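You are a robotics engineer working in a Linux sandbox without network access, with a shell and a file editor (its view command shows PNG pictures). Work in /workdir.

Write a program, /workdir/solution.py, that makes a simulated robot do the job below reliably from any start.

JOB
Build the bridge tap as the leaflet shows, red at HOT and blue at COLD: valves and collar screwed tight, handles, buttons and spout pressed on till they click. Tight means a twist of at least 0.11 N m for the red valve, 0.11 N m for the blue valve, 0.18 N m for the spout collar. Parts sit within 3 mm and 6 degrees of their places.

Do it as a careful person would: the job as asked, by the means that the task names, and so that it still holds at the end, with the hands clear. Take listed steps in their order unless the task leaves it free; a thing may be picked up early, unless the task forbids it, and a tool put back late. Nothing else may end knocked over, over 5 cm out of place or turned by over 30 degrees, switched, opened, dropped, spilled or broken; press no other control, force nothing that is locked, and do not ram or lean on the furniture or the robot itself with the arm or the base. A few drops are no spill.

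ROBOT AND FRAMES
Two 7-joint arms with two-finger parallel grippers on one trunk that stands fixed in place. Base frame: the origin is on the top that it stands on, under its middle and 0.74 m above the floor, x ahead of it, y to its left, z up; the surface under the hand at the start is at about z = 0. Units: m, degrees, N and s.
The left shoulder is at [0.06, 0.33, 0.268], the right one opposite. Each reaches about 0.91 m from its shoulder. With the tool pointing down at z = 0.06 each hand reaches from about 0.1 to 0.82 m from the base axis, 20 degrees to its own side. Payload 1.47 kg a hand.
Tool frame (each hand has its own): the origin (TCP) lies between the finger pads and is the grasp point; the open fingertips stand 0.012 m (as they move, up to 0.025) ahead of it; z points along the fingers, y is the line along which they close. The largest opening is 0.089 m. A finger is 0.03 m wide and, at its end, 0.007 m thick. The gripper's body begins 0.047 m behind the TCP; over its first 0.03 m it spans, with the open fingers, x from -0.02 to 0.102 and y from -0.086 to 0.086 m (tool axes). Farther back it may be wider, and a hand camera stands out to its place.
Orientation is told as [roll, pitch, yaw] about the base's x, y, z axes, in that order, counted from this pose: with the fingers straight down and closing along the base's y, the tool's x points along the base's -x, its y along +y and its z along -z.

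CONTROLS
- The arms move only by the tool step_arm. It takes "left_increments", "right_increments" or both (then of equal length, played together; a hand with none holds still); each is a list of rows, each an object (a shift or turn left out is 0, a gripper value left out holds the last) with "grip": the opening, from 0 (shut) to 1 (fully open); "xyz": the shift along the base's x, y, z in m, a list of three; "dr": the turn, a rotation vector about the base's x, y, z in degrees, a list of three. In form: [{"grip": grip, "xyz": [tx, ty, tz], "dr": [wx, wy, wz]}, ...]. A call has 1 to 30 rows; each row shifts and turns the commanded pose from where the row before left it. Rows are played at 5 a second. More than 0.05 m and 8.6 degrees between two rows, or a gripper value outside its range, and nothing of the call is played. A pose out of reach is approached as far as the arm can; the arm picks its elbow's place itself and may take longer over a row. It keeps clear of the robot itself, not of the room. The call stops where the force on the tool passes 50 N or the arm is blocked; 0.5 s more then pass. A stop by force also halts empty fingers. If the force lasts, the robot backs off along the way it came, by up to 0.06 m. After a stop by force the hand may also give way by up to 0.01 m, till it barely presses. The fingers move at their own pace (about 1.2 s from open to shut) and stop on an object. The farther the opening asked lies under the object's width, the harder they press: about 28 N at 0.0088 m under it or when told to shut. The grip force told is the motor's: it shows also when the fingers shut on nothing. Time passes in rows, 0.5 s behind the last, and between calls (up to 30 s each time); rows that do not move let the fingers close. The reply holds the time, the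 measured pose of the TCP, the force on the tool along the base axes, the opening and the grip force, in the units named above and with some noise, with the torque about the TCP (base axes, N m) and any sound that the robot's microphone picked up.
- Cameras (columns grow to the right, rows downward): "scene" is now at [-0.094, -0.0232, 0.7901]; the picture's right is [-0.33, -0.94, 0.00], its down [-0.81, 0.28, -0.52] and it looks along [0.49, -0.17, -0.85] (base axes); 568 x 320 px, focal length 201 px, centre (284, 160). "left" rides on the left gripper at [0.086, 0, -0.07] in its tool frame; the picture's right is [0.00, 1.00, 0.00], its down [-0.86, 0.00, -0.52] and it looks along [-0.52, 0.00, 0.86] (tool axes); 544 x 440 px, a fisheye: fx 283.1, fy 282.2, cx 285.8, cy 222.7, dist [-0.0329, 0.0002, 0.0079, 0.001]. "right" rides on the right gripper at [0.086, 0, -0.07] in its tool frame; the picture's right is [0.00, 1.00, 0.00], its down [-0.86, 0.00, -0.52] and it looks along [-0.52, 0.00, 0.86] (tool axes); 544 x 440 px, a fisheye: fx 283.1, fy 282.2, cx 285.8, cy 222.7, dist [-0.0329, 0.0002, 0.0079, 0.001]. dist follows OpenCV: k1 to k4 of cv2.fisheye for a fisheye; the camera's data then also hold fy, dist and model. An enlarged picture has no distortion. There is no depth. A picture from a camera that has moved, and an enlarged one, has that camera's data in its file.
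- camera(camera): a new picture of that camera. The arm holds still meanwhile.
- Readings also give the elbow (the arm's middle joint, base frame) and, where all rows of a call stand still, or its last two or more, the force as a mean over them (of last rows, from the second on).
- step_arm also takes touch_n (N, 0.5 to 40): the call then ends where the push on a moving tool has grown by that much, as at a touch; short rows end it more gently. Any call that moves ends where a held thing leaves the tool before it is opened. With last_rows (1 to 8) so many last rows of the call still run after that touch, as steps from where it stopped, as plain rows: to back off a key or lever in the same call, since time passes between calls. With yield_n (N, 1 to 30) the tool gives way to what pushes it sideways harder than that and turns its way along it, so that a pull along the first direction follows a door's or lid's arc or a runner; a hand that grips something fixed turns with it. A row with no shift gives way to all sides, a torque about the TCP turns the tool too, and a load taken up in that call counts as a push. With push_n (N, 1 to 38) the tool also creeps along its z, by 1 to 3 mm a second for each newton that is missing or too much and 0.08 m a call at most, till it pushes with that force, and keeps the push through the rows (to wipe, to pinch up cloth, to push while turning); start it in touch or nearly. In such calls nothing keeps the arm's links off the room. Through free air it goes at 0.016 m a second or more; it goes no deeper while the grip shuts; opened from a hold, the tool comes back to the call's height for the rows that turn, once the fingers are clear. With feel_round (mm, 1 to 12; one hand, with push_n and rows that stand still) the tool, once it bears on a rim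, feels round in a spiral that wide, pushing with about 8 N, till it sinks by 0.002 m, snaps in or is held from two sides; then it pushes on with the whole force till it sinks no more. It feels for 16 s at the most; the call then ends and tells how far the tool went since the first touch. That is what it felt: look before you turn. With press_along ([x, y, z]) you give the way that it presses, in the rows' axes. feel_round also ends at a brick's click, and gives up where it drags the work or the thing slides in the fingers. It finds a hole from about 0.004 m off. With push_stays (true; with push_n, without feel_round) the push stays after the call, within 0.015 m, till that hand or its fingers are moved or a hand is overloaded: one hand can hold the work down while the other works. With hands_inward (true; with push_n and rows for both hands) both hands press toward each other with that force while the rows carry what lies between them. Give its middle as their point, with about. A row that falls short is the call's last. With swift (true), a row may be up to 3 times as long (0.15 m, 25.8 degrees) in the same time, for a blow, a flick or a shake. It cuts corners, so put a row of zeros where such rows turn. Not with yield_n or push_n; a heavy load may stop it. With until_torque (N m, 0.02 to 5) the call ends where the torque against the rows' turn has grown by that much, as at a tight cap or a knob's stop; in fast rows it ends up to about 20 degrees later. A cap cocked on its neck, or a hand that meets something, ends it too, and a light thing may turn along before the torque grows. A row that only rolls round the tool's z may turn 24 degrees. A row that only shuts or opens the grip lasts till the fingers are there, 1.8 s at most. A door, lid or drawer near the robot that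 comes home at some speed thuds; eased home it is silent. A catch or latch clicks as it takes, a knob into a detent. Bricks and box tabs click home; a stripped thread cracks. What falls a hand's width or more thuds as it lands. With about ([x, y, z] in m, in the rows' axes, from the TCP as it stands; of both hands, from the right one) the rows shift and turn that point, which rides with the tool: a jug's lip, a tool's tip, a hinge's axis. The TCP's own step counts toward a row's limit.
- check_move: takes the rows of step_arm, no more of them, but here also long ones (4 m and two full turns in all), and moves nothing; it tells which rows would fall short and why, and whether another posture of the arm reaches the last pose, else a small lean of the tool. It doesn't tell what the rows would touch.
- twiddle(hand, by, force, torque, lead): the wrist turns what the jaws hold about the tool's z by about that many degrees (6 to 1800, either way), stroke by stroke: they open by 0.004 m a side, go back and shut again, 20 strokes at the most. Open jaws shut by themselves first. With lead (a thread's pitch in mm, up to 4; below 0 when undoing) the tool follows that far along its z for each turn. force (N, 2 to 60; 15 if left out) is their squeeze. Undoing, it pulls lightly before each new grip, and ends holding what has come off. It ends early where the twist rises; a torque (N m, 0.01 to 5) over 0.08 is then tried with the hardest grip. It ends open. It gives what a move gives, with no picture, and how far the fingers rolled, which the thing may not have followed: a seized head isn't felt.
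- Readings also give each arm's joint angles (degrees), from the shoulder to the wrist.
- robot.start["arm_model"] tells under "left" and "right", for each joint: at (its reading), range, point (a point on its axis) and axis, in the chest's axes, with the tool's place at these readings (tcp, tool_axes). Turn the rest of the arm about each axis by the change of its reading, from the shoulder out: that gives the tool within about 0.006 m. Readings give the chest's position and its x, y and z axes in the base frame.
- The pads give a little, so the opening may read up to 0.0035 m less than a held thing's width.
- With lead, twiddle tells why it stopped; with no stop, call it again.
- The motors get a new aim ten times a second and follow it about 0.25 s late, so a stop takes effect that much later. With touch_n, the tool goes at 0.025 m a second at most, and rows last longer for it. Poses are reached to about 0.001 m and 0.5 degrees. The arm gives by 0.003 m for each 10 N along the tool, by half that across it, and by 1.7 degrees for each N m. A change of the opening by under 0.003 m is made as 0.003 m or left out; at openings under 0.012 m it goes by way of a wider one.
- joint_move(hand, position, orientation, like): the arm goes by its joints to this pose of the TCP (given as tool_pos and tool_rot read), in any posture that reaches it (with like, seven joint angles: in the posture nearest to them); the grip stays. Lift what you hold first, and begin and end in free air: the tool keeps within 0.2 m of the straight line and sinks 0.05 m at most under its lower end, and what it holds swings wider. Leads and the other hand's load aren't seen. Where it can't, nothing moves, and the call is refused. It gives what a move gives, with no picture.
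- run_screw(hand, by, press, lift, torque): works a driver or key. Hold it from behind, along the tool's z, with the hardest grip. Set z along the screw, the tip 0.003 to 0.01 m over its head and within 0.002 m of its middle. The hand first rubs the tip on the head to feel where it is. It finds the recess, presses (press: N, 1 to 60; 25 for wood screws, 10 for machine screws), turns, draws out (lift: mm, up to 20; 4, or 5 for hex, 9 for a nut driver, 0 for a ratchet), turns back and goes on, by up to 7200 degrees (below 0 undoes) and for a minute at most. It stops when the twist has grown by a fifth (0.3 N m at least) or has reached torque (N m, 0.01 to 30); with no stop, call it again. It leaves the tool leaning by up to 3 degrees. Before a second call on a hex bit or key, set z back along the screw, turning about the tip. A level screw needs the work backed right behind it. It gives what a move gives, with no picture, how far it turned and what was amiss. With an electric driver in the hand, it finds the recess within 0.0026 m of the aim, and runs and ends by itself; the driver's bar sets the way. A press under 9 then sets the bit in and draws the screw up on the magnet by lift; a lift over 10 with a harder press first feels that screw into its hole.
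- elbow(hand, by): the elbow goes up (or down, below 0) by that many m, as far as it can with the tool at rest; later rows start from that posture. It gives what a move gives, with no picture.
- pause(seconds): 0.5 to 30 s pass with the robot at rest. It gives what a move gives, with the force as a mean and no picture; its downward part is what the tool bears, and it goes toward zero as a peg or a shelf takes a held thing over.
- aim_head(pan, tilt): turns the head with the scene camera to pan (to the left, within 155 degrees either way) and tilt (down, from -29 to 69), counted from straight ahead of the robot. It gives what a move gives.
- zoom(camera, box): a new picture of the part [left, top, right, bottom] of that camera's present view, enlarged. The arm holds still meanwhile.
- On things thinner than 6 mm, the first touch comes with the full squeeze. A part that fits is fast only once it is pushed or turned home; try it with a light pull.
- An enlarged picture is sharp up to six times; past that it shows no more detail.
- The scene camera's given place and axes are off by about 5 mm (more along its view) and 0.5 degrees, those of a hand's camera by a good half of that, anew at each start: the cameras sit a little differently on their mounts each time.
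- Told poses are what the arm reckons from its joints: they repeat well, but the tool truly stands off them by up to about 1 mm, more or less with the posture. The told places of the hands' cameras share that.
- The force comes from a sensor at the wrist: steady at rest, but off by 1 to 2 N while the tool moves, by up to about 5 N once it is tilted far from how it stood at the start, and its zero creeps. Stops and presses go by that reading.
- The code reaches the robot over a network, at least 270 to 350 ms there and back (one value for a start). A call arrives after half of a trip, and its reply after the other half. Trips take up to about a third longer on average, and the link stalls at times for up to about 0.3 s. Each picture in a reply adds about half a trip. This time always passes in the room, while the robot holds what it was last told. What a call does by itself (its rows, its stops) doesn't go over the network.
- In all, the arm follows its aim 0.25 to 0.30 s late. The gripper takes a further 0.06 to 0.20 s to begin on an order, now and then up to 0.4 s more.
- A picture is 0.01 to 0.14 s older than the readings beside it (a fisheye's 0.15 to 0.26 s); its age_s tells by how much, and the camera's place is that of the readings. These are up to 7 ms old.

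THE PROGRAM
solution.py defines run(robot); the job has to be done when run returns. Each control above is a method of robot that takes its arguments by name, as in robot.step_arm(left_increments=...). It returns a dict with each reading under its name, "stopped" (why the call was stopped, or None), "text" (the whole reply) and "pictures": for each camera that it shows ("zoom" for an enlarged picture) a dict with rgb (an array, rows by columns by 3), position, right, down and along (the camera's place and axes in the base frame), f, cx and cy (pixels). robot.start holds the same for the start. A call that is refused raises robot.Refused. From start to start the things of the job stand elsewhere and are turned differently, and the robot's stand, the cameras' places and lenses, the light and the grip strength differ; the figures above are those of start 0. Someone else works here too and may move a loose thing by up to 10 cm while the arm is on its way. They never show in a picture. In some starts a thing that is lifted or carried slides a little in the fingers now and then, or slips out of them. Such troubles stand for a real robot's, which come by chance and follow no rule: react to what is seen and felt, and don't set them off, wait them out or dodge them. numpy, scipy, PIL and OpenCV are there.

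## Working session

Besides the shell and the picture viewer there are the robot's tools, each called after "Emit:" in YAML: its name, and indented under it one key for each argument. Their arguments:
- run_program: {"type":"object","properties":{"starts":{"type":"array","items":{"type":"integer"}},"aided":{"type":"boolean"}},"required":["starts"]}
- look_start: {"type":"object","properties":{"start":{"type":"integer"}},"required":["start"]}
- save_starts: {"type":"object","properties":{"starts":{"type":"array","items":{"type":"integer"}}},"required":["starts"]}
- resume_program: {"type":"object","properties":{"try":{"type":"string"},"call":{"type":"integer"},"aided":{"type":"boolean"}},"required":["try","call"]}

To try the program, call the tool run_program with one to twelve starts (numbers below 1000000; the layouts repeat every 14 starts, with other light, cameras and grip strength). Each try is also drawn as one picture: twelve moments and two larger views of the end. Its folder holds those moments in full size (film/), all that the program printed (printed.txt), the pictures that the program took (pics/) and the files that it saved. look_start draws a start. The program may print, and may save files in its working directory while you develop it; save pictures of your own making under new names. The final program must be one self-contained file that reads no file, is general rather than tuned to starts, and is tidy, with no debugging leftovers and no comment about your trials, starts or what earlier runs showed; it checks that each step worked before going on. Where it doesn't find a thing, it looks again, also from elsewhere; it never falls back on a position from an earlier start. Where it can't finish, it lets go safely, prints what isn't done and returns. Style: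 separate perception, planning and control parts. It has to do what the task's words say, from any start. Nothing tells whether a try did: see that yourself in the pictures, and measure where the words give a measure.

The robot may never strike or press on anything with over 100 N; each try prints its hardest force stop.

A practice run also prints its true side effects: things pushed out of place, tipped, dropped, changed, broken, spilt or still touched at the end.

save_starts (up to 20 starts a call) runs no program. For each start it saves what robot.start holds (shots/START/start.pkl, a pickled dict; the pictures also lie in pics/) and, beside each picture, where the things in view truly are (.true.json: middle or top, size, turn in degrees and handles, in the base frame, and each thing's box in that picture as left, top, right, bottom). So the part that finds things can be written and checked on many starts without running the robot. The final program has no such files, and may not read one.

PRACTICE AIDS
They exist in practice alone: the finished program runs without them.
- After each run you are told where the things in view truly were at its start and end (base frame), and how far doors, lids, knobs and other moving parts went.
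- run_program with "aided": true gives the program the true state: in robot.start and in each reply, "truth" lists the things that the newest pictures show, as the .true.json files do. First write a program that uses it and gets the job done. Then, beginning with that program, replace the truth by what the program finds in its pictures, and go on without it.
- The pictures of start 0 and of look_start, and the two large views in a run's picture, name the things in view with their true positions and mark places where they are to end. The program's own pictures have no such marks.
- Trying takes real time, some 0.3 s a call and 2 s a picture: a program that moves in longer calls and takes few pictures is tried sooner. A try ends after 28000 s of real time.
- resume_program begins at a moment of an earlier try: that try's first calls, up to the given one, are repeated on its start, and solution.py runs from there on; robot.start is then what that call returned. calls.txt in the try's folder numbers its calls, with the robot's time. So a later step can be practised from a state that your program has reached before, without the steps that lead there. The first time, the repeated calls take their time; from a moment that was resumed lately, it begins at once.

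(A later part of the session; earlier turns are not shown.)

Emit:
run_program:
  starts: [1,4,5,2]

```text
start 1: the program ran to its end; ended at 1981 s after 1067 calls; force stops 0; side effects: none; picture: runs/024_start1/film.png
truly, at the start (base frame, m): valve shroud middle [0.108, -0.185, 0.016], turned 39.0 degrees; valve shroud middle [0.371, -0.097, 0.016], turned 42.0 degrees; nylon bush middle [0.535, -0.325, 0.013], turned 41.0 degrees; red valve middle [0.113, 0.092, 0.012], turned -107.0 degrees; cross handle middle [0.226, 0.371, 0.011], turned -83.0 degrees; red index button middle [0.299, 0.042, 0.008], turned -1.0 degrees; blue valve middle [0.115, 0.192, 0.012], turned -179.0 degrees; cross handle middle [0.379, 0.111, 0.011], turned 74.0 degrees; blue index button middle [0.291, 0.095, 0.008], turned -177.0 degrees; spout collar middle [0.305, -0.199, 0.013], turned 147.0 degrees; swan neck spout middle [0.219, -0.471, 0.092], turned -35.0 degrees; leaflet middle [0.573, 0.011, 0.133], turned -81.0 degrees; spout block middle [0.231, -0.453, 0.02], turned -35.0 degrees; valve block middle [0.2, 0.2, 0.01], turned -90.0 degrees
truly, at the end (base frame, m): valve shroud middle [0.108, -0.185, 0.016], turned 39.0 degrees; valve shroud middle [0.23, 0.039, 0.131], turned 22.0 degrees; nylon bush middle [0.535, -0.325, 0.013], turned 41.0 degrees; red valve middle [0.23, 0.04, 0.128], turned -39.0 degrees; cross handle middle [0.395, -0.005, 0.011], turned -90.0 degrees; red index button middle [0.299, 0.042, 0.008], turned -1.0 degrees; blue valve middle [0.23, -0.14, 0.128], turned -81.0 degrees; cross handle middle [0.23, 0.04, 0.161], turned 90.0 degrees; blue index button middle [0.291, 0.095, 0.008], turned -177.0 degrees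; spout collar middle [0.305, -0.199, 0.013], turned 147.0 degrees; swan neck spout middle [0.219, -0.471, 0.092], turned -35.0 degrees; leaflet middle [0.573, 0.011, 0.133], turned -81.0 degrees; valve block middle [0.2, 0.2, 0.01], turned -90.0 degrees; spout block middle [0.231, -0.453, 0.02], turned -35.0 degrees
CRASH 1, in <lambda>
    new = lambda *a, **k: f(old, *a, **k)
                          ~^^^^^^^^^^^^^^
  File "solution.py", line 2688, in _
    if _D['troubles'] > 8: raise SystemError('too many troubles')
                           ^^^^^^^^^^^^^^^^^^^^^^^^^^^^^^^^^^^^^^
SystemError: too many troubles

start 4: the program ran to its end; ended at 1090 s after 618 calls; force stops 0; side effects: bt cold is still touched; picture: runs/024_start4/film.png
truly, at the start (base frame, m): valve shroud middle [0.159, -0.151, 0.016], turned 4.0 degrees; valve shroud middle [0.178, -0.378, 0.016], turned -108.0 degrees; nylon bush middle [0.147, -0.098, 0.013], turned -77.0 degrees; red valve middle [0.12, 0.173, 0.012], turned -142.0 degrees; cross handle middle [0.191, 0.393, 0.011], turned -107.0 degrees; red index button middle [0.309, 0.017, 0.008], turned -170.0 degrees; blue valve middle [0.264, 0.226, 0.012], turned -2.0 degrees; cross handle middle [0.282, 0.297, 0.011], turned -61.0 degrees; blue index button middle [0.305, 0.136, 0.008], turned -6.0 degrees; spout collar middle [0.298, -0.271, 0.013], turned -148.0 degrees; swan neck spout middle [0.361, -0.427, 0.092], turned -27.0 degrees; leaflet middle [0.54, -0.07, 0.133], turned -87.0 degrees; valve block middle [0.2, 0.2, 0.01], turned -90.0 degrees
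truly, at the end (base frame, m): valve shroud middle [0.159, -0.151, 0.016], turned 4.0 degrees; valve shroud middle [0.178, -0.378, 0.016], turned -108.0 degrees; nylon bush middle [0.147, -0.098, 0.013], turned -77.0 degrees; red valve middle [0.23, 0.04, 0.128], turned -60.0 degrees; cross handle middle [0.191, 0.393, 0.011], turned -107.0 degrees; red index button middle [0.309, 0.017, 0.008], turned -170.0 degrees; blue valve middle [0.23, -0.14, 0.17], turned -119.0 degrees; cross handle middle [0.282, 0.297, 0.011], turned -61.0 degrees; blue index button middle [0.305, 0.136, 0.008], turned -6.0 degrees; spout collar middle [0.298, -0.271, 0.013], turned -148.0 degrees; swan neck spout middle [0.361, -0.427, 0.092], turned -27.0 degrees; leaflet middle [0.54, -0.07, 0.133], turned -87.0 degrees; spout block middle [0.371, -0.408, 0.02], turned -27.0 degrees; valve block middle [0.2, 0.2, 0.01], turned -90.0 degrees
CRASH 1, in <lambda>
    new = lambda *a, **k: f(old, *a, **k)
                          ~^^^^^^^^^^^^^^
  File "solution.py", line 2688, in _
    if _D['troubles'] > 8: raise SystemError('too many troubles')
                           ^^^^^^^^^^^^^^^^^^^^^^^^^^^^^^^^^^^^^^
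SystemError: too many troubles

start 5: the program ran to its end; ended at 1097 s after 658 calls; force stops 0; side effects: none; picture: runs/024_start5/film.png
truly, at the start (base frame, m): valve shroud middle [0.006, -0.539, 0.016], turned -163.0 degrees; valve shroud middle [0.056, -0.176, 0.016], turned 7.0 degrees; nylon bush middle [0.389, -0.366, 0.013], turned 46.0 degrees; red valve middle [0.212, 0.037, 0.041], turned -95.0 degrees; cross handle middle [0.095, 0.207, 0.011], turned 19.0 degrees; red index button middle [0.28, 0.078, 0.008], turned -87.0 degrees; blue valve middle [0.127, 0.092, 0.012], turned 116.0 degrees; cross handle middle [0.457, 0.145, 0.011], turned 69.0 degrees; blue index button middle [0.406, 0.072, 0.008], turned -68.0 degrees; spout collar middle [0.292, -0.344, 0.013], turned -136.0 degrees; swan neck spout middle [0.262, -0.579, 0.092], turned -21.0 degrees; spout block middle [0.27, -0.558, 0.02], turned -21.0 degrees; leaflet middle [0.548, -0.243, 0.133], turned -93.0 degrees; valve block middle [0.214, 0.065, 0.01], turned -95.0 degrees
truly, at the end (base frame, m): valve shroud middle [0.006, -0.539, 0.016], turned -163.0 degrees; valve shroud middle [0.056, -0.176, 0.016], turned 7.0 degrees; nylon bush middle [0.389, -0.366, 0.013], turned 46.0 degrees; red valve middle [0.23, -0.06, 0.128], turned -110.0 degrees; cross handle middle [0.095, 0.207, 0.011], turned 19.0 degrees; red index button middle [0.28, 0.078, 0.008], turned -87.0 degrees; blue valve middle [0.317, 0.172, 0.012], turned 0.0 degrees; cross handle middle [0.457, 0.145, 0.011], turned 69.0 degrees; blue index button middle [0.406, 0.072, 0.008], turned -68.0 degrees; spout collar middle [0.292, -0.344, 0.013], turned -136.0 degrees; swan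 neck spout middle [0.262, -0.579, 0.092], turned -21.0 degrees; spout block middle [0.27, -0.558, 0.02], turned -21.0 degrees
Stopped because the blue valve at COLD did not go in. Not done: blue valve at COLD, valve shroud at HOT, valve shroud at COLD, cross handle at HOT, cross handle at COLD, red index button at HOT, blue index button at COLD, nylon bush, spout collar, swan neck spout.

start 2: the program ran to its end; ended at 839 s after 435 calls; force stops 0; side effects: bt cold is still touched; picture: runs/024_start2/film.png
truly, at the start (base frame, m): valve shroud middle [0.189, -0.573, 0.016], turned 59.0 degrees; valve shroud middle [0.388, -0.447, 0.016], turned 158.0 degrees; nylon bush middle [0.188, -0.452, 0.013], turned 63.0 degrees; red valve middle [0.12, 0.01, 0.012], turned -49.0 degrees; cross handle middle [0.203, 0.194, 0.011], turned 30.0 degrees; red index button middle [0.396, -0.056, 0.008], turned 78.0 degrees; blue valve middle [0.18, 0.077, 0.012], turned 78.0 degrees; cross handle middle [0.382, 0.031, 0.011], turned 180.0 degrees; blue index button middle [0.28, -0.018, 0.008], turned -91.0 degrees; spout collar middle [0.307, -0.355, 0.013], turned -40.0 degrees; swan neck spout middle [0.32, -0.667, 0.092], turned 29.0 degrees; spout block middle [0.309, -0.648, 0.02], turned 29.0 degrees; valve block middle [0.202, 0.005, 0.01], turned -100.0 degrees; leaflet middle [0.57, -0.151, 0.133], turned -92.0 degrees
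truly, at the end (base frame, m): valve shroud middle [0.189, -0.573, 0.016], turned 59.0 degrees; valve shroud middle [0.388, -0.447, 0.016], turned 158.0 degrees; nylon bush middle [0.188, -0.452, 0.013], turned 63.0 degrees; red valve middle [0.23, -0.16, 0.128], turned 70.0 degrees; cross handle middle [0.203, 0.194, 0.011], turned 30.0 degrees; red index button middle [0.396, -0.056, 0.008], turned 78.0 degrees; blue valve middle [0.231, -0.341, 0.169], turned -143.0 degrees; cross handle middle [0.382, 0.031, 0.011], turned 180.0 degrees; blue index button middle [0.28, -0.018, 0.008], turned -91.0 degrees; spout collar middle [0.307, -0.355, 0.013], turned -40.0 degrees; swan neck spout middle [0.32, -0.667, 0.092], turned 29.0 degrees; spout block middle [0.309, -0.648, 0.02], turned 29.0 degrees; leaflet middle [0.57, -0.151, 0.133], turned -92.0 degrees; valve block middle [0.202, 0.005, 0.01], turned -100.0 degrees
CRASH 1, in <lambda>
    new = lambda *a, **k: f(old, *a, **k)
                          ~^^^^^^^^^^^^^^
  File "solution.py", line 2688, in _
    if _D['troubles'] > 8: raise SystemError('too many troubles')
                           ^^^^^^^^^^^^^^^^^^^^^^^^^^^^^^^^^^^^^^
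SystemError: too many troubles
```

```bash
cd /workdir && cat > lg.sh <<'E'
#!/bin/bash
# lg.sh run_start [pattern to keep] : compact log
grep -E "${2:-=====|TROUBLE|STUCK|lower|plan|NOT THERE|NO CLICK|tight|STRAYED|NOWAY|REFUSED|stopped|END|Error}" /workdir/runs/$1/out.txt | sed "s/  */ /g;s/'//g;s/, /,/g" | cut -c1-${W:-170}
E
chmod +x lg.sh; ./lg.sh 024_start5 | head -24; echo; ./lg.sh 024_start2 | head -24
```

```text
 57.9 ===== red valve at HOT call 41
 75.0 plan [210.9 37.1 41.0] right direct cost 0.7 gap 39.8 lean 0/0 1.5s
 106.3 lower r steps 0 foot [230.1 -60.7 104.6] off [0.1 0.2 -1.4] F [-0.1 0.3 0.6]
 197.9 tight after 1081 M [0.1 0.02 0.42] F [2.9 2.5 0.1] 0.024 right
 201.8 ===== blue valve at COLD call 120
 209.5 plan [126.4 92.1 11.9] right direct cost 2.2 gap 39.8 lean 17/75 1.1s
 257.6 STUCK r steps 9 foot [227.2 -245.5 115.4] off [-0.4 0.5 9.4] F [0. 0.1 7.7]
 277.6 STUCK r steps 9 foot [226.8 -243.4 115.3] off [-0.1 -0.4 9.3] F [1.5 0.4 7.8]
 297.4 STUCK r steps 9 foot [226.5 -245.3 115.3] off [-1.1 -0.1 9.3] F [ 0.1 -0.2 8.3]
 317.5 STUCK r steps 9 foot [225.0 -245.8 115.3] off [1.1 -0.6 9.3] F [-0.1 -0.1 4.8]
 337.4 STUCK r steps 9 foot [226.2 -247.5 115.2] off [0.2 1.0 9.2] F [1.1 0.8 4.5]
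 357.7 STUCK r steps 9 foot [225.2 -245.4 115.4] off [-0.3 -0.8 9.4] F [-0.3 0. 7.6]
 360.6 TROUBLE the blue valve at COLD did not go in [install,bring,insert] call 229
 395.6 REFUSED joint_move was refused: it found no way there; nothing moved
 398.2 REFUSED joint_move was refused: it found no way there; nothing moved
 399.9 REFUSED joint_move was refused: it found no way there; nothing moved
 401.6 REFUSED joint_move was refused: it found no way there; nothing moved
 401.6 TROUBLE the left arm found no way [install,review,visit,send,travel] call 257
 441.5 plan [316.3 172.3 12.0] left direct cost 2.2 gap 39.8 lean 31/60 1.5s
 504.3 STUCK l steps 9 foot [229.9 -240.9 110.4] off [0.2 0.1 4.4] F [-0.1 -0.3 7.3]
 524.8 STUCK l steps 9 foot [230.1 -240.7 109.9] off [-0.0 0.3 3.9] F [-0.2 -0. 7.1]
 545.4 STUCK l steps 9 foot [229.8 -239.7 109.9] off [-1.2 0.2 3.9] F [-0.2 -0.2 7.3]
 565.9 STUCK l steps 9 foot [230.1 -241.1 109.8] off [0.5 -0.1 3.8] F [-0.6 0. 7.1]
 586.3 STUCK l steps 9 foot [230.6 -240.5 109.5] off [-0.0 0.6 3.5] F [-0.5 0.4 7.1]

 61.1 ===== red valve at HOT call 41
 79.5 plan [118.9 11.4 12.1] right RELAY cost 0.9 gap 39.8 lean 15/105 3.4s
 126.0 plan [373.7 -156.3 12.2] right direct cost 2.0 gap 39.8 lean 1/90 1.2s
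 156.5 TROUBLE the tap was not made out [install,bring,insert,aim] call 86
 209.2 plan [372.0 -159.4 12.0] left direct cost 1.9 gap 39.8 lean 0/90 0.9s
 238.5 TROUBLE the tap was not made out [install,bring,insert,aim] call 132
 268.1 TROUBLE the red valve cannot be reached [install,review,choose] call 152
 316.3 plan [372.0 -159.1 12.0] left direct cost 1.9 gap 39.8 lean 0/90 0.9s
 333.2 stopped 171 stopped in row 5 (left hand): the held thing left the tool; the commanded pose is now the measured one
 333.2 TROUBLE the red valve slipped out of the fingers [install,bring,pick,glide,move,play,checked] call 171
 358.2 plan [373.7 -123.8 12.1] right direct cost 2.3 gap 39.8 lean 0/90 1.1s
 401.5 TROUBLE the tap was not made out [install,bring,insert,aim] call 208
 445.6 TROUBLE the red valve cannot be reached [install,review,choose] call 233
 494.9 plan [373.9 -155.1 12.1] left direct cost 1.9 gap 39.8 lean 0/90 0.8s
 527.5 lower l steps 0 foot [229.7 -159.7 104.6] off [0.4 -0.2 -1.4] F [-0. 0.2 0. ]
 632.0 tight after 1082 M [-0.02 0.02 0.38] F [-1.1 5.3 2. ] 0.0239 left
 635.8 ===== blue valve at COLD call 322
 644.7 plan [178.2 75.2 12.1] left direct cost 2.5 gap 39.8 lean 30/60 1.2s
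 666.2 TROUBLE the blue valve cannot be set down as it is held [install,bring,insert,carry] call 338
 729.7 plan [374.2 -258.4 12.0] right direct cost 2.3 gap 39.8 lean 0/90 1.2s
 759.9 TROUBLE the tap was not made out [install,bring,insert,aim] call 389
 811.8 plan [511.9 -458.2 12.0] right direct cost 1.8 gap 39.8 lean 1/90 0.5s
 838.6 TROUBLE the tap was not made out [install,bring,insert,aim] call 435
 def _(old,f,seat): _D[world] = f.world; _D[seat] = seat; _log(=====,seat.name,call,_D[n]); return old(f,seat)
```

```bash
cd /workdir; wc -l src/*; ls
```

```text
   281 src/a_head.py
   228 src/b_parts.py
    50 src/b_room.py
   271 src/c_vision.py
    37 src/d_table.py
   253 src/d_zfind.py
   191 src/d_zworld.py
   194 src/e_arm.py
   132 src/f_plan.py
   169 src/g_grasp.py
    47 src/g_look.py
   222 src/h_control.py
   133 src/i_crew.py
   387 src/j_job.py
  2595 total
P_cam.pkl
P_tool.pkl
c1.py
c2.py
c3.py
c4.py
c5.py
calib.py
carve.py
carve2.py
dev.py
ds.py
e1.py
e2.py
e3.py
e4.py
ed.py
exp
fix.pkl
jm.pkl
jm.py
lay.py
lg.sh
m.png
m1.png
m2.png
mk.sh
mock.py
mont.py
mounts.pkl
o1.txt
o2.txt
ov.py
p.out
p.prof
pics
r1.pkl
r2.pkl
rp.py
runs
shots
solution.py
src
src_ctx3
src_ctx5
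start0
t1.py
t10.py
t11.py
t12.py
t13.py
t14.py
t2.py
t20.py
t21.py
t22.py
t23.py
t24.py
t25.py
t3.py
t4.py
t5.py
t6.py
t7.py
t8.py
t9.py
```

```bash
cd /workdir; cat src/j_job.py
```

```text
# ======================================================================
# THE JOB
# ======================================================================

ATTEMPTS = 7
PLAY, LEAST_PLAY = 0.012, 0.007
CLEAR = 0.035
# Where a part is aimed, one try after another: mm off its seat along the line of sight and across it.
AIMS = ((0, 0), (0, 0), (-1.4, 0), (1.4, 0), (0, 1.2), (0, -1.2))


def matched(kind, T, model):
    """The pose model, turned about its axis as near to T as the look of a thing of this kind allows."""
    off = heading((model[:3, :3].T @ T[:3, :3])[:, 0])
    return model @ turned(UP, off - wrap(off, kind.period) if kind.period > 60 else off)


def from_above(T, height, gap):
    """The tool pointing down the axis of a thing at T, with its fingertips at a height above the foot."""
    return T @ pose(UP * (height + fingertip(gap)), TOOL_DOWN)


class Fitter:
    """Puts the parts on the tap.

    fast holds the seats whose parts have clicked or are tight, screwed how far each part was turned,
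    and setbacks what has come of each way to fetch a part, so that another is tried.
    """

    def __init__(self, crew):
        self.crew, self.world, self.hands = crew, crew.world, crew.hands
        self.fast, self.screwed, self.setbacks = set(), collections.Counter(), collections.Counter()

    def install(self, seat):
        """Does one step of the leaflet, and tries again where something goes wrong."""
        for attempt in range(ATTEMPTS):
            try:
                if attempt:
                    self.review(seat)
                if seat not in self.world.mounted:
                    self.bring(seat, attempt)
                if seat.pitch and seat not in self.fast:
                    self.screw(seat)
                if seat.clicks and seat not in self.fast:
                    self.press(seat)
                return
            except Trouble as trouble:
                last = trouble
                self.recover()
        raise last

    # ---- Fetching ----

    def bring(self, seat, attempt):
        """Fetches a part and sets it on its seat; one that cannot go there at once is first put down elsewhere."""
        for _ in range(6):
            thing = self.crew.locate(seat.kind, attempt)
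            hand, transfer, direct = self.choose(thing, seat)
            self.setbacks[seat, hand, direct] += 0.7
            self.crew.send(hand, transfer.posture, transfer.gap)
            seen = self.found_again(hand, thing, transfer)
            if seen is None:
                self.crew.wonder_about(thing.middle)
                continue
            self.pick(hand, seen, transfer)
            if direct:
                return self.insert(hand, seat, transfer)
            self.put_down(hand, transfer.goals, transfer.gap)
            self.setbacks.update({(seat, either, False): 2 for either in self.hands})
        raise Trouble(f"the {seat.kind.name} could not be picked up")

    def spots(self, avoid):
        world, feet = self.world, np.array([np.zeros(3)] + [hand.arm.shoulder * (1, 1, 0) for hand in self.hands])
        obstacles = Obstacles(blocks_of(world.things) + [(pose(foot), (0, 0, 0.3), 0.13) for foot in feet])
        return free_spots(world.table, obstacles, world.tap.place[:3, 3], feet, avoid * (1, 1, 0))

    def goals(self, seat):
        return alike(seat.kind, self.world.seat_pose(seat, seat.carried - OVERSHOOT))

    def transfers(self, thing, holds, goal_sets, rise, fine):
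        """The ways in which the hands can take a thing to the first set of goals that is within their reach."""
        for goals in goal_sets:
            found = [(hand, plan_transfer(self.crew.space(hand, hold.width + (LEAST_PLAY if fine else PLAY)),
                                          hand.joints, thing, hold, goals, rise, fine))
                     for hand, hold in itertools.product(self.hands, holds)]
            if any(transfer.hold for _, transfer in found):
                return found
        return []

    def choose(self, thing, seat):
        """The hand and the transfer for a thing, and whether it takes it to its seat or to a free spot."""
        kind, best, least = thing.kind, None, np.inf
        for fine, direct in itertools.product((False, True), (True, False)):
            extra = {hand: 1.5 * fine + 2.2 * (not direct) + self.setbacks[seat, hand, direct] for hand in self.hands}
            if least < min(extra.values()) + 1.3:
                continue
            if direct:
                found = self.transfers(thing, kind.holds[:1], [self.goals(seat)], seat.mouth + CLEAR - seat.carried, fine)
            else:
                found = self.transfers(thing, kind.holds, put_downs(kind, self.spots(thing.middle)), HOVER, fine)
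            for hand, transfer in found:
                if transfer.cost + extra[hand] < least:
                    best, least = (hand, transfer, direct), transfer.cost + extra[hand]
        if best is None:
            raise Trouble(f"the {kind.name} cannot be reached")
        return best

    def found_again(self, hand, thing, transfer):
        """A thing as the hand above it sees it; None if it has been moved or is no longer free to take."""
        view = hand.look(thing.middle, max(0.07, thing.kind.shape.radius))
        for seen in self.world.update(view):
            if (seen.kind is thing.kind and np.linalg.norm(seen.middle - thing.middle) < 0.012
                    and angle(seen.place[:3, 2], thing.place[:3, 2]) < 15):
                seen.place = matched(seen.kind, thing.place, seen.place)
                room = self.crew.space(hand, transfer.gap).hand_clearance((seen.place @ transfer.grasp)[None])[0]
                return seen if room > -0.0012 else None
        return None

    def pick(self, hand, thing, transfer):
        """Takes a thing up."""
        tool, hold = thing.place @ transfer.grasp, transfer.hold
        hand.glide(backed(tool))
        hand.creep(tool)
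        hand.grip(0)
        if not hold.fits(hand.gap):
            hand.grip(transfer.gap)
            raise Trouble(f"the {thing.kind.name} did not come between the fingers as it should")
        self.world.forget(thing)
        place = inverse(hand.tool) @ thing.place
        place[1, 3] -= apply(place, hold.line.mean(0))[1] if hold is not BY_PIPE else apply(place, hold.line[0])[1]
        hand.load = Thing(thing.kind, place)
        way = thing.place[:3, 2] if thing.place[2, 2] > 0.8 else UP
        hand.glide(shifted(hand.target, way * HOVER), 0.012)
        self.look_at_load(hand)

    def look_at_load(self, hand, view=None):
        """Finds how a part sits in the fingers now."""
        held = hand.held
        view = view or hand.look(apply(held.place, UP * 0.02) if held.kind is SPOUT else held.middle, 0.045)
        tool = view.screens[0][1]
        thing, share = in_fingers(view, Thing(held.kind, tool @ hand.load.place), tool)
        if share > 0.4:
            hand.load = Thing(held.kind, inverse(tool) @ thing.place)

    # ---- Setting down ----

    def carry(self, hand, goals, rise, gap):
        """Takes a held part to above one of the goals, and gives that goal."""
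        goal, posture, _ = plan_placing(self.crew.space(hand, gap), hand.joints, inverse(hand.load.place), goals, rise)
        if goal is None:
            raise Trouble(f"the {hand.load.kind.name} cannot be set down as it is held")
        self.crew.send(hand, posture)
        return goal

    def release(self, hand, gap):
        """Opens the fingers and withdraws them; gives the thing as it was let go."""
        hand.relieve()
        thing, hand.load = hand.held, None
        hand.grip(gap)
        hand.creep(backed(hand.target, 0.025))
        hand.glide(backed(hand.target, 0.025))
        return thing

    def put_down(self, hand, goals, gap):
        goal = self.carry(hand, goals, HOVER, gap)
        self.look_at_load(hand)
        tool = goal @ inverse(hand.load.place)
        hand.glide(raised(tool, 0.02))
        hand.glide(raised(tool, -0.002), 0.003, touch_n=3)
        thing = self.release(hand, gap)
        self.world.loose.append(Thing(thing.kind, thing.place, 1.0))
        if thing.place[2, 2] < 0.95:
            self.world.fallen.add(thing.kind)

    def aim(self, hand, seat, offset):
        """Lines a held part up just above its seat, or an offset from there; gives how much higher the seat seems."""
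        for _ in range(4):
            mouth = self.world.seat_pose(seat, seat.mouth)[:3, 3]
            view = hand.look((hand.held.place[:3, 3] + mouth) / 2 + UP * 0.006, 0.055)
            self.look_at_load(hand, view)
            rise, share = self.world.align(view, seat, [hand.held.screen])
            if share <= 0.4:
                raise Trouble("the tap was not made out")
            goal = matched(seat.kind, hand.held.place, self.world.seat_pose(seat, seat.mouth + rise + 0.012))
            goal = shifted(goal, spin(UP, heading(mouth - view.eye)) @ np.r_[offset, 0] * MM)
            step = difference(goal, hand.held.place)
            hand.glide(goal @ inverse(hand.load.place), 0.01)
            if np.linalg.norm(step[:3]) < 0.003 and np.linalg.norm(step[3:]) < np.radians(3):
                break
        return rise

    def insert(self, hand, seat, transfer):
        """Sets a held part on its seat, and presses it home if it clicks and is held firmly enough."""
        self.carry(hand, transfer.goals, seat.mouth + CLEAR - seat.carried, transfer.gap)
        hand.creep(raised(hand.target, -0.012))
        for offset in AIMS:
            rise = self.aim(hand, seat, offset)
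            zero, height = hand.force, hand.target[2, 3]
            if hand.lower(hand.held.place[2, 3] - rise - seat.carried):
                break
            hand.relieve()
            hand.glide(raised(hand.target, height - hand.target[2, 3]), 0.005)
        else:
            raise Trouble(f"the {seat.name} did not go in")
        if seat.clicks and transfer.hold.firm and hand.press(zero):
            self.fast.add(seat)
        self.release(hand, transfer.gap)
        self.check(hand, seat)

    # ---- Checking ----

    def see(self, hand, seat):
        """The part on a seat as a hand sees it from where it is, or None, and how much higher the seat seems.

        A part that sits right counts as mounted from then on.
        """
        world = self.world
        height = seat.home if seat in self.fast else max(seat.home, seat.rest - self.screwed[seat] / 360 * seat.pitch)
        world.mounted.pop(seat, None)
        place = world.seat_pose(seat, height)
        view = hand.look(apply(place, UP * 0.015), 0.06)
        rise, _ = world.align(view, seat, [(seat.kind.shape, place)])
        thing, support = world.on_seat(view, seat, rise)
        if support < 0.33:
            thing = Thing(seat.kind, place) if seat in self.fast else None
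        if thing and seat.home - 0.003 < thing.place[2, 3] < height + 0.003 and angle(thing.place[:3, 2], UP) < 6:
            world.mounted[seat] = Thing(seat.kind, matched(seat.kind, thing.place, world.seat_pose(seat, height)))
        return thing, rise

    def check(self, hand, seat):
        """Makes sure that a part sits right; gives how much higher its seat seems to the hand."""
        thing, rise = self.see(hand, seat)
        if seat not in self.world.mounted:
            raise Trouble(f"the {seat.name} " + ("does not sit right" if thing else "is not on its seat"))
        return rise

    def visit(self, seat, tools, gap):
        """Takes the hand that does it best to above one of these tool poses; gives it and the pose."""
        plans = [(hand, *self.crew.space(hand, gap).postures([[raised(T, HOVER), T] for T in tools], hand.joints))
                 for hand in self.hands]
        hand, postures, costs = min(plans, key=lambda plan: plan[2].min())
        if not np.isfinite(costs).any():
            raise Trouble(f"the place of the {seat.name} cannot be reached")
        self.crew.send(hand, postures[costs.argmin()], gap)
        return hand, tools[costs.argmin()]

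    def review(self, seat):
        """After trouble: looks at a seat anew, and lifts a part that is askew there and sets it in again."""
        place, first = self.world.seat_pose(seat, seat.mouth), self.crew.rng.uniform(0, 360)
        top = seat.kind.shape.cloud[:, 2].max()
        tools = [from_above(place @ turned(UP, first + turn), top + 0.005, 0) for turn in (0, 120, 240)]
        thing, _ = self.see(self.visit(seat, tools, 0.05)[0], seat)
        if seat in self.world.mounted:
            return
        if thing is None:
            self.screwed[seat] = 0
            self.world.fallen.add(seat.kind)
        elif seat in self.fast or self.screwed[seat] > 180:
            self.world.mounted[seat] = thing
        else:
            self.world.loose.append(Thing(seat.kind, thing.place, 1.0))
            thing = self.world.loose[-1]
            try:
                hand, transfer, direct = self.choose(thing, seat)
                self.crew.send(hand, transfer.posture, transfer.gap)
                self.pick(hand, thing, transfer)
            finally:
                self.world.forget(thing)
            if direct:
                self.insert(hand, seat, transfer)
            else:
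                self.put_down(hand, transfer.goals, transfer.gap)

    # ---- Fastening ----

    def screw(self, seat):
        """Screws a part tight, stroke by stroke."""
        hold, gap = seat.kind.holds[0], seat.kind.holds[0].width + 0.009
        height, step = (0.0225, 60) if seat.kind.period else (0.01, 20)

        def grips(rise):
            place = raised(self.world.mounted[seat].place, rise)
            return np.array([from_above(place @ turned(UP, turn), height, hold.least) for turn in range(0, 360, step)])

        plans = [(hand, *plan_strokes(self.crew.space(hand, gap), hand.joints, grips(0))) for hand in self.hands]
        hand, _, posture, stroke = min(plans, key=lambda plan: plan[1])
        if posture is None:
            raise Trouble(f"the {seat.name} cannot be reached for turning")
        self.crew.send(hand, posture, gap)
        options = grips(self.check(hand, seat))
        grip = options[(options[:, :3, 0] @ hand.tool[:3, 0]).argmax()]
        if not seat.kind.period:
            grip = pose(grip[:3, 3], axes_from(-UP, hand.tool[:3, 0]))
        hand.glide(raised(grip, 0.035))
        hand.creep(grip)
        while seat not in self.fast:
            went = self.stroke(hand, seat, stroke)
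            hand.grip(gap)
            if seat not in self.fast:
                hand.turn(-went, 0, 24)
        hand.glide(raised(hand.target, HOVER), 0.01)
        self.check(hand, seat)

    def stroke(self, hand, seat, stroke):
        """Grips a part and turns it through a stroke or till it is tight: briskly at first, by feel near the end."""
        zero, went = hand.reading("moment")[2], 0.0
        thread, before = (seat.rest - seat.home) / seat.pitch * 360, self.screwed[seat]
        if before > thread + 400:
            self.screwed[seat] = 0
            raise Trouble(f"the {seat.name} does not get tight")
        hand.grip(0)
        if not seat.kind.holds[0].fits(hand.gap):
            raise Trouble(f"the {seat.name} was not gripped as it should be")
        twist, easy = 0.0, 4
        while went < stroke - 2.5 and seat not in self.fast:
            free = min(stroke, thread - 60 - before) - went
            if free > 15 and easy >= 4:
                went, easy = went + hand.turn(free, seat.pitch, 20, until_torque=0.1), 0
            else:
                step = 5 if twist < 0.05 else 3 if twist < seat.tight else 1.2
                went += hand.turn(min(stroke - went, step), seat.pitch, 20)
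                twist = hand.reading("moment")[2] - zero
                easy = easy + 1 if twist < 0.05 else 0
            self.screwed[seat] = before + went
            if twist > 2.4 * seat.tight:
                self.fast.add(seat)
        return went

    def press(self, seat):
        """Presses a part home with the shut fingertips."""
        thing = self.world.mounted[seat]
        top = thing.kind.shape.cloud[:, 2].max()
        at = thing.place @ pose((0.05 if seat.kind is SPOUT else 0, 0, 0))
        hand, tool = self.visit(seat, [from_above(at @ turned(UP, turn), top + 0.003, 0) for turn in range(0, 360, 30)], 0)
        rise, zero = self.check(hand, seat), hand.force
        tool = shifted(tool, self.world.mounted[seat].place[:3, 3] - thing.place[:3, 3] + UP * rise)
        hand.glide(raised(tool, 0.005))
        hand.glide(raised(tool, -0.008), 0.003, touch_n=4)
        if hand.press(zero):
            self.fast.add(seat)
        hand.glide(raised(tool, HOVER))
        self.check(hand, seat)
        if seat not in self.fast:
            raise Trouble(f"the {seat.name} did not click")

    # ---- Getting out of trouble ----

    def recover(self):
        """Gets the hands free and clear of things, and sets down what they still hold."""
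        for hand in self.hands:
            for _ in range(3):
                with contextlib.suppress(Trouble):
                    self.free(hand)
                    break

    def free(self, hand):
        load, hand.load = hand.load, None
        hand.play([{}] * 5)
        if load and hand.empty:
            self.world.fallen.add(load.kind)
            self.crew.wonder_about(hand.tool[:3, 3])
        elif load:
            hand.load = load
        elif hand.reading("grasp_force") > 5 and not hand.empty:
            hand.grip(hand.gap + LEAST_PLAY)
        if self.crew.space(hand, hand.gap).hand_clearance(hand.tool[None])[0] < 0.02:
            hand.glide(raised(hand.tool, HOVER) if hand.load else backed(hand.tool), 0.005, touch_n=15)
        if hand.load:
            self.look_at_load(hand)
            goals = np.vstack(list(put_downs(load.kind, self.spots(np.zeros(3))))[:2])
            self.put_down(hand, goals, hand.gap + PLAY)


def run(robot):
    todo, fitter = list(SEATS), None
    try:
        fitter = Fitter(Crew(robot))
        fitter.crew.survey()
        while todo:
            fitter.install(todo[0])
            todo.pop(0)
        print("The tap is built.")
    except Trouble as trouble:
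        print(f"Stopped because {trouble}. Not done: {', '.join(seat.name for seat in todo)}.")
    for hand in fitter.hands if fitter else ():
        with contextlib.suppress(Trouble):
            fitter.crew.park(hand)
```

```bash
cd /workdir; cat src/d_zworld.py
```

```text
def share_seen(view, thing, others):
    """How much of the side that a thing turns to a view is in sight."""
    points, _, areas = shown(view, *thing.screen, 7)
    index = unhidden(view, apply(thing.place, points), [other.screen for other in others if other is not thing])
    return areas[index].sum() / max(areas.sum(), 1e-9)


def overlap(a, b):
    """Whether two things cannot both be where they are thought to be."""
    return any(one.kind.shape.holds(apply(inverse(one.place) @ two.place, two.kind.shape.skin[0][::7]), 0).mean() > 0.2
               for one, two in ((a, b), (b, a)) if one.kind is not two.kind.bed)


def in_fingers(view, thing, tool):
    """A part moved to where a view shows it between the fingers, and the share of its edges that agree."""
    shape, T, (x, y, z) = thing.kind.shape, thing.place, tool[:3, :3].T
    pads = pose(apply(tool, (0, 0, fingertip(thing.kind.holds[0].width) - 0.01)))
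    slides = np.array(list(itertools.product(range(-6, 7), range(-8, 9), range(-5, 6)))) * (0.0015, 0.0015, 0.06)
    poses = nudged(pads, np.c_[slides[:, :2] @ (x, z), np.outer(slides[:, 2], y)]) @ inverse(pads) @ T
    unlikely = np.linalg.norm(slides * (6, 6, 0.25), axis=1)
    trace = Trace(view, shape, T)
    if len(trace) < 20:
        return thing, 0.0
    T = best_supported([trace], poses, 0.0006, unlikely * len(trace))
    turns = [y * 3, x * 0.7, z * 0.7] + [T[:3, 2] * 10] * (thing.kind.period == 60)
    for reaches in ((0.002, 0.0012), (0.0012, 0.0008, 0.0005)):
        place = freed(T, (x * 0.001, y * 0.0005, z * 0.001), turns, apply(inverse(T), pads[:3, 3]))
        T, share = fit([Trace(view, shape, T)], *place, reaches)
    return Thing(thing.kind, T), share


class World:
    """What is known of the table and of the things on it.

    loose holds the blocks and the parts that lie about, mounted the parts on the tap by their seats,
    and fallen the kinds that may not be standing as they were set out.
    """

    def __init__(self, table):
        self.table, self.tap, self.leaflet, self.hot = table, None, None, 0
        self.loose, self.mounted, self.fallen = [], {}, set()

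    @property
    def built(self):
        return [self.tap, *self.mounted.values()] if self.tap else []

    @property
    def fixed(self):
        return self.built + ([self.leaflet] if self.leaflet else [])

    @property
    def things(self):
        return self.fixed + self.loose

    @property
    def blocks(self):
        likely = [thing for thing in self.loose if thing.trust > 0.3 or thing.kind is SPOUT]
        return self.table.blocks() + blocks_of(self.fixed + likely)

    def needed(self, kind):
        """How many things of a kind are not on the tap yet."""
        return kind.count - sum(seat.kind is kind for seat in self.mounted)

    def known(self, kind):
        """The loose things of a kind, the most trusted first."""
        return sorted((thing for thing in self.loose if thing.kind is kind), key=lambda thing: -thing.trust)

    def missing(self):
        return [kind for kind in BLOCKS + PARTS if len(self.known(kind)) < self.needed(kind)]

    def forget(self, thing):
        self.loose = [other for other in self.loose if other is not thing]

    def seat_pose(self, seat, height):
        """The pose of a part on its seat, turned as on the leaflet, with its foot at a height."""
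        return self.tap.place @ pose((0, seat.side * self.hot * PILLAR_SPACING, height), spin(UP, 180))

    def learn_ground(self, view):
        """Tells a view the tone of the table; false if it shows too little of it."""
        cells = self.table.cells(np.clip(view.eye[2] / 30, 0.005, 0.02))
        cells = cells[view.sees(view.project(cells))]
        cells = cells[::1 + len(cells) // 1000]
        cells = cells[unhidden(view, cells, [thing.screen for thing in self.things])]
        if len(cells) >= 15:
            view.ground = view.commonest_tone(view.project(cells))
        return view.ground is not None

    def find_fixtures(self, views):
        """Looks for the tap and the leaflet in several views at once."""
        evidences, found = [Evidence(view, self.table) for view in views], []

        def merit(thing):
            ratings = [rate(evidence, thing) for evidence in evidences]
            return sum(rating.merit for rating in ratings if rating.seen > 0.3 and rating.edges > 0.35)

        for kind, slacks in ((TAP, (0.012,)), (LEAFLET, (0.04, 0.012))):
            guesses = sightings(evidences, kind, kind.rests, self.table, [])[:4]
            things = [refined(views, sharpened(evidences, guess), found, slacks) for _, guess in guesses]
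            best = max(things, key=merit, default=None)
            if best is None or merit(best) <= 0:
                return
            found.append(best)
            for evidence in evidences:
                evidence.add(best)
        (self.tap, self.hot), self.leaflet = with_labels(views, found[0]), found[1]

    def update(self, view):
        """Takes in what a view shows of the loose things; gives those that it bears out."""
        if not self.learn_ground(view):
            return []
        evidence, kept, guesses = Evidence(view, self.table, self.fixed), [], []
        for thing in self.loose:
            seen = share_seen(view, thing, self.things)
            if seen > 0.75:
                guesses.append(thing)
            elif seen < 0.3 or not 0 < rate(evidence, thing).colour < 0.3:
                kept.append(thing)
        for thing in kept:
            if thing.trust > 1 or thing.kind in BLOCKS:
                evidence.add(thing)
        won = []
        for kinds in (BLOCKS, PARTS):
            found = [(np.inf, thing) for thing in guesses if thing.kind in kinds]
            for kind in (kind for kind in kinds if self.needed(kind)):
                rests = kind.rests + (kind.falls if kind in self.fallen else ())
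                found += sightings([evidence], kind, rests, self.table, evidence.things)
            won += winners(evidence, found)
        won = [new for new in won if not any(old.trust > new.trust and overlap(old, new) for old in kept)]
        faint = [old for old in guesses if old.trust > 0.6 and rate(evidence, old).news > 0.25]
        kept += [Thing(old.kind, old.place, old.trust - 0.6) for old in faint]
        self.loose = won + [old for old in kept if not any(overlap(old, new) for new in won)]
        return won

    def align(self, view, seat, screens=()):
        """Moves the tap, and what is on it, to where a close view of a seat shows it.

        Gives by how much higher it seems in this view, and the share of its edges that agree.
        """
        frame, screens = self.seat_pose(seat, seat.mouth), [thing.screen for thing in self.things] + list(screens)

        def traces():
            return [Trace(view, *thing.screen, screens, frame, 400 if thing is self.tap else 150)
                    for thing in self.built]

        lines = [trace for trace in traces() if len(trace)]
        if not lines:
            return 0.0, 0.0
        steps = np.array(list(itertools.product(range(-5, 6), range(-5, 6), [0], [0], [0], [0]))) * MM
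        T = best_supported(lines, nudged(frame, steps), 0.0006)
        T, share = fit(lines, *freed(T, np.diag((0.002, 0.002, 0.0002)), [UP * 0.1]), (0.002, 0.0012, 0.0008, 0.0005))
        rise = T[2, 3] - frame[2, 3]
        if share > 0.4:
            pivot = pose(frame[:3, 3])
            motion = nudged(pivot, difference(raised(T, -rise), frame)) @ inverse(pivot)
            for thing in self.built:
                thing.place = motion @ thing.place
        return rise, share

    def on_seat(self, view, seat, rise):
        """The part as a close view shows it on its seat, upright or askew, and how well it does."""
        leans = [np.radians(lean) * level(way) for lean in (9, 18, 27) for way in range(0, 360, 30)]
        thing, support = self.best_on_seat(view, seat, rise, [np.zeros(3)])
        if support < 0.45:
            askew, better = self.best_on_seat(view, seat, rise, leans)
            if better > max(support + 0.1, 0.42):
                return askew, better
        return thing, support

    def best_on_seat(self, view, seat, rise, leans):
        shape, period, screens = seat.kind.shape, seat.kind.period, [thing.screen for thing in self.built]
        mouth, best = self.seat_pose(seat, seat.mouth + rise), (0.0, self.seat_pose(seat, seat.rest))
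        turns = range(0, period, 15) if period < 360 else range(-45, 46, 15)
        slides = np.arange(-3, 4) * MM
        twists = np.radians(np.arange(-6, 7, 6 if period < 360 else 2) if period else [0])
        depths = np.arange(seat.mouth - seat.home, -0.004, -0.006)
        for lean, turn, depth in itertools.product(leans, turns or [0], depths):
            T = nudged(mouth, np.r_[0, 0, 0, lean]) @ pose(-UP * depth, spin(UP, turn))
            trace = Trace(view, shape, T, screens, most=150)
            if len(trace) >= 10:
                poses = nudged(T, np.array([np.outer(step, T[:3, 2]).ravel() for step in itertools.product(slides, twists)]))
                support = trace.support(poses, 0.0006).mean(1)
                best = max(best, (support.max(), poses[support.argmax()]), key=lambda found: found[0])
        T, slack = best[1], 1 if len(leans) == 1 else 4
        for _ in range(2):
            trace = Trace(view, shape, T, screens)
            place = freed(T, np.diag((0.0003 * slack, 0.0003 * slack, 0.002)),
                          [(slack, 0, 0), (0, slack, 0)] + [UP * 3] * (period > 0))
            T = fit([trace], *place, (0.0015, 0.001, 0.0006))[0]
        return Thing(seat.kind, raised(T, -rise)), float(trace.support(T, 0.0006).mean()) if len(trace) else 0.0
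```

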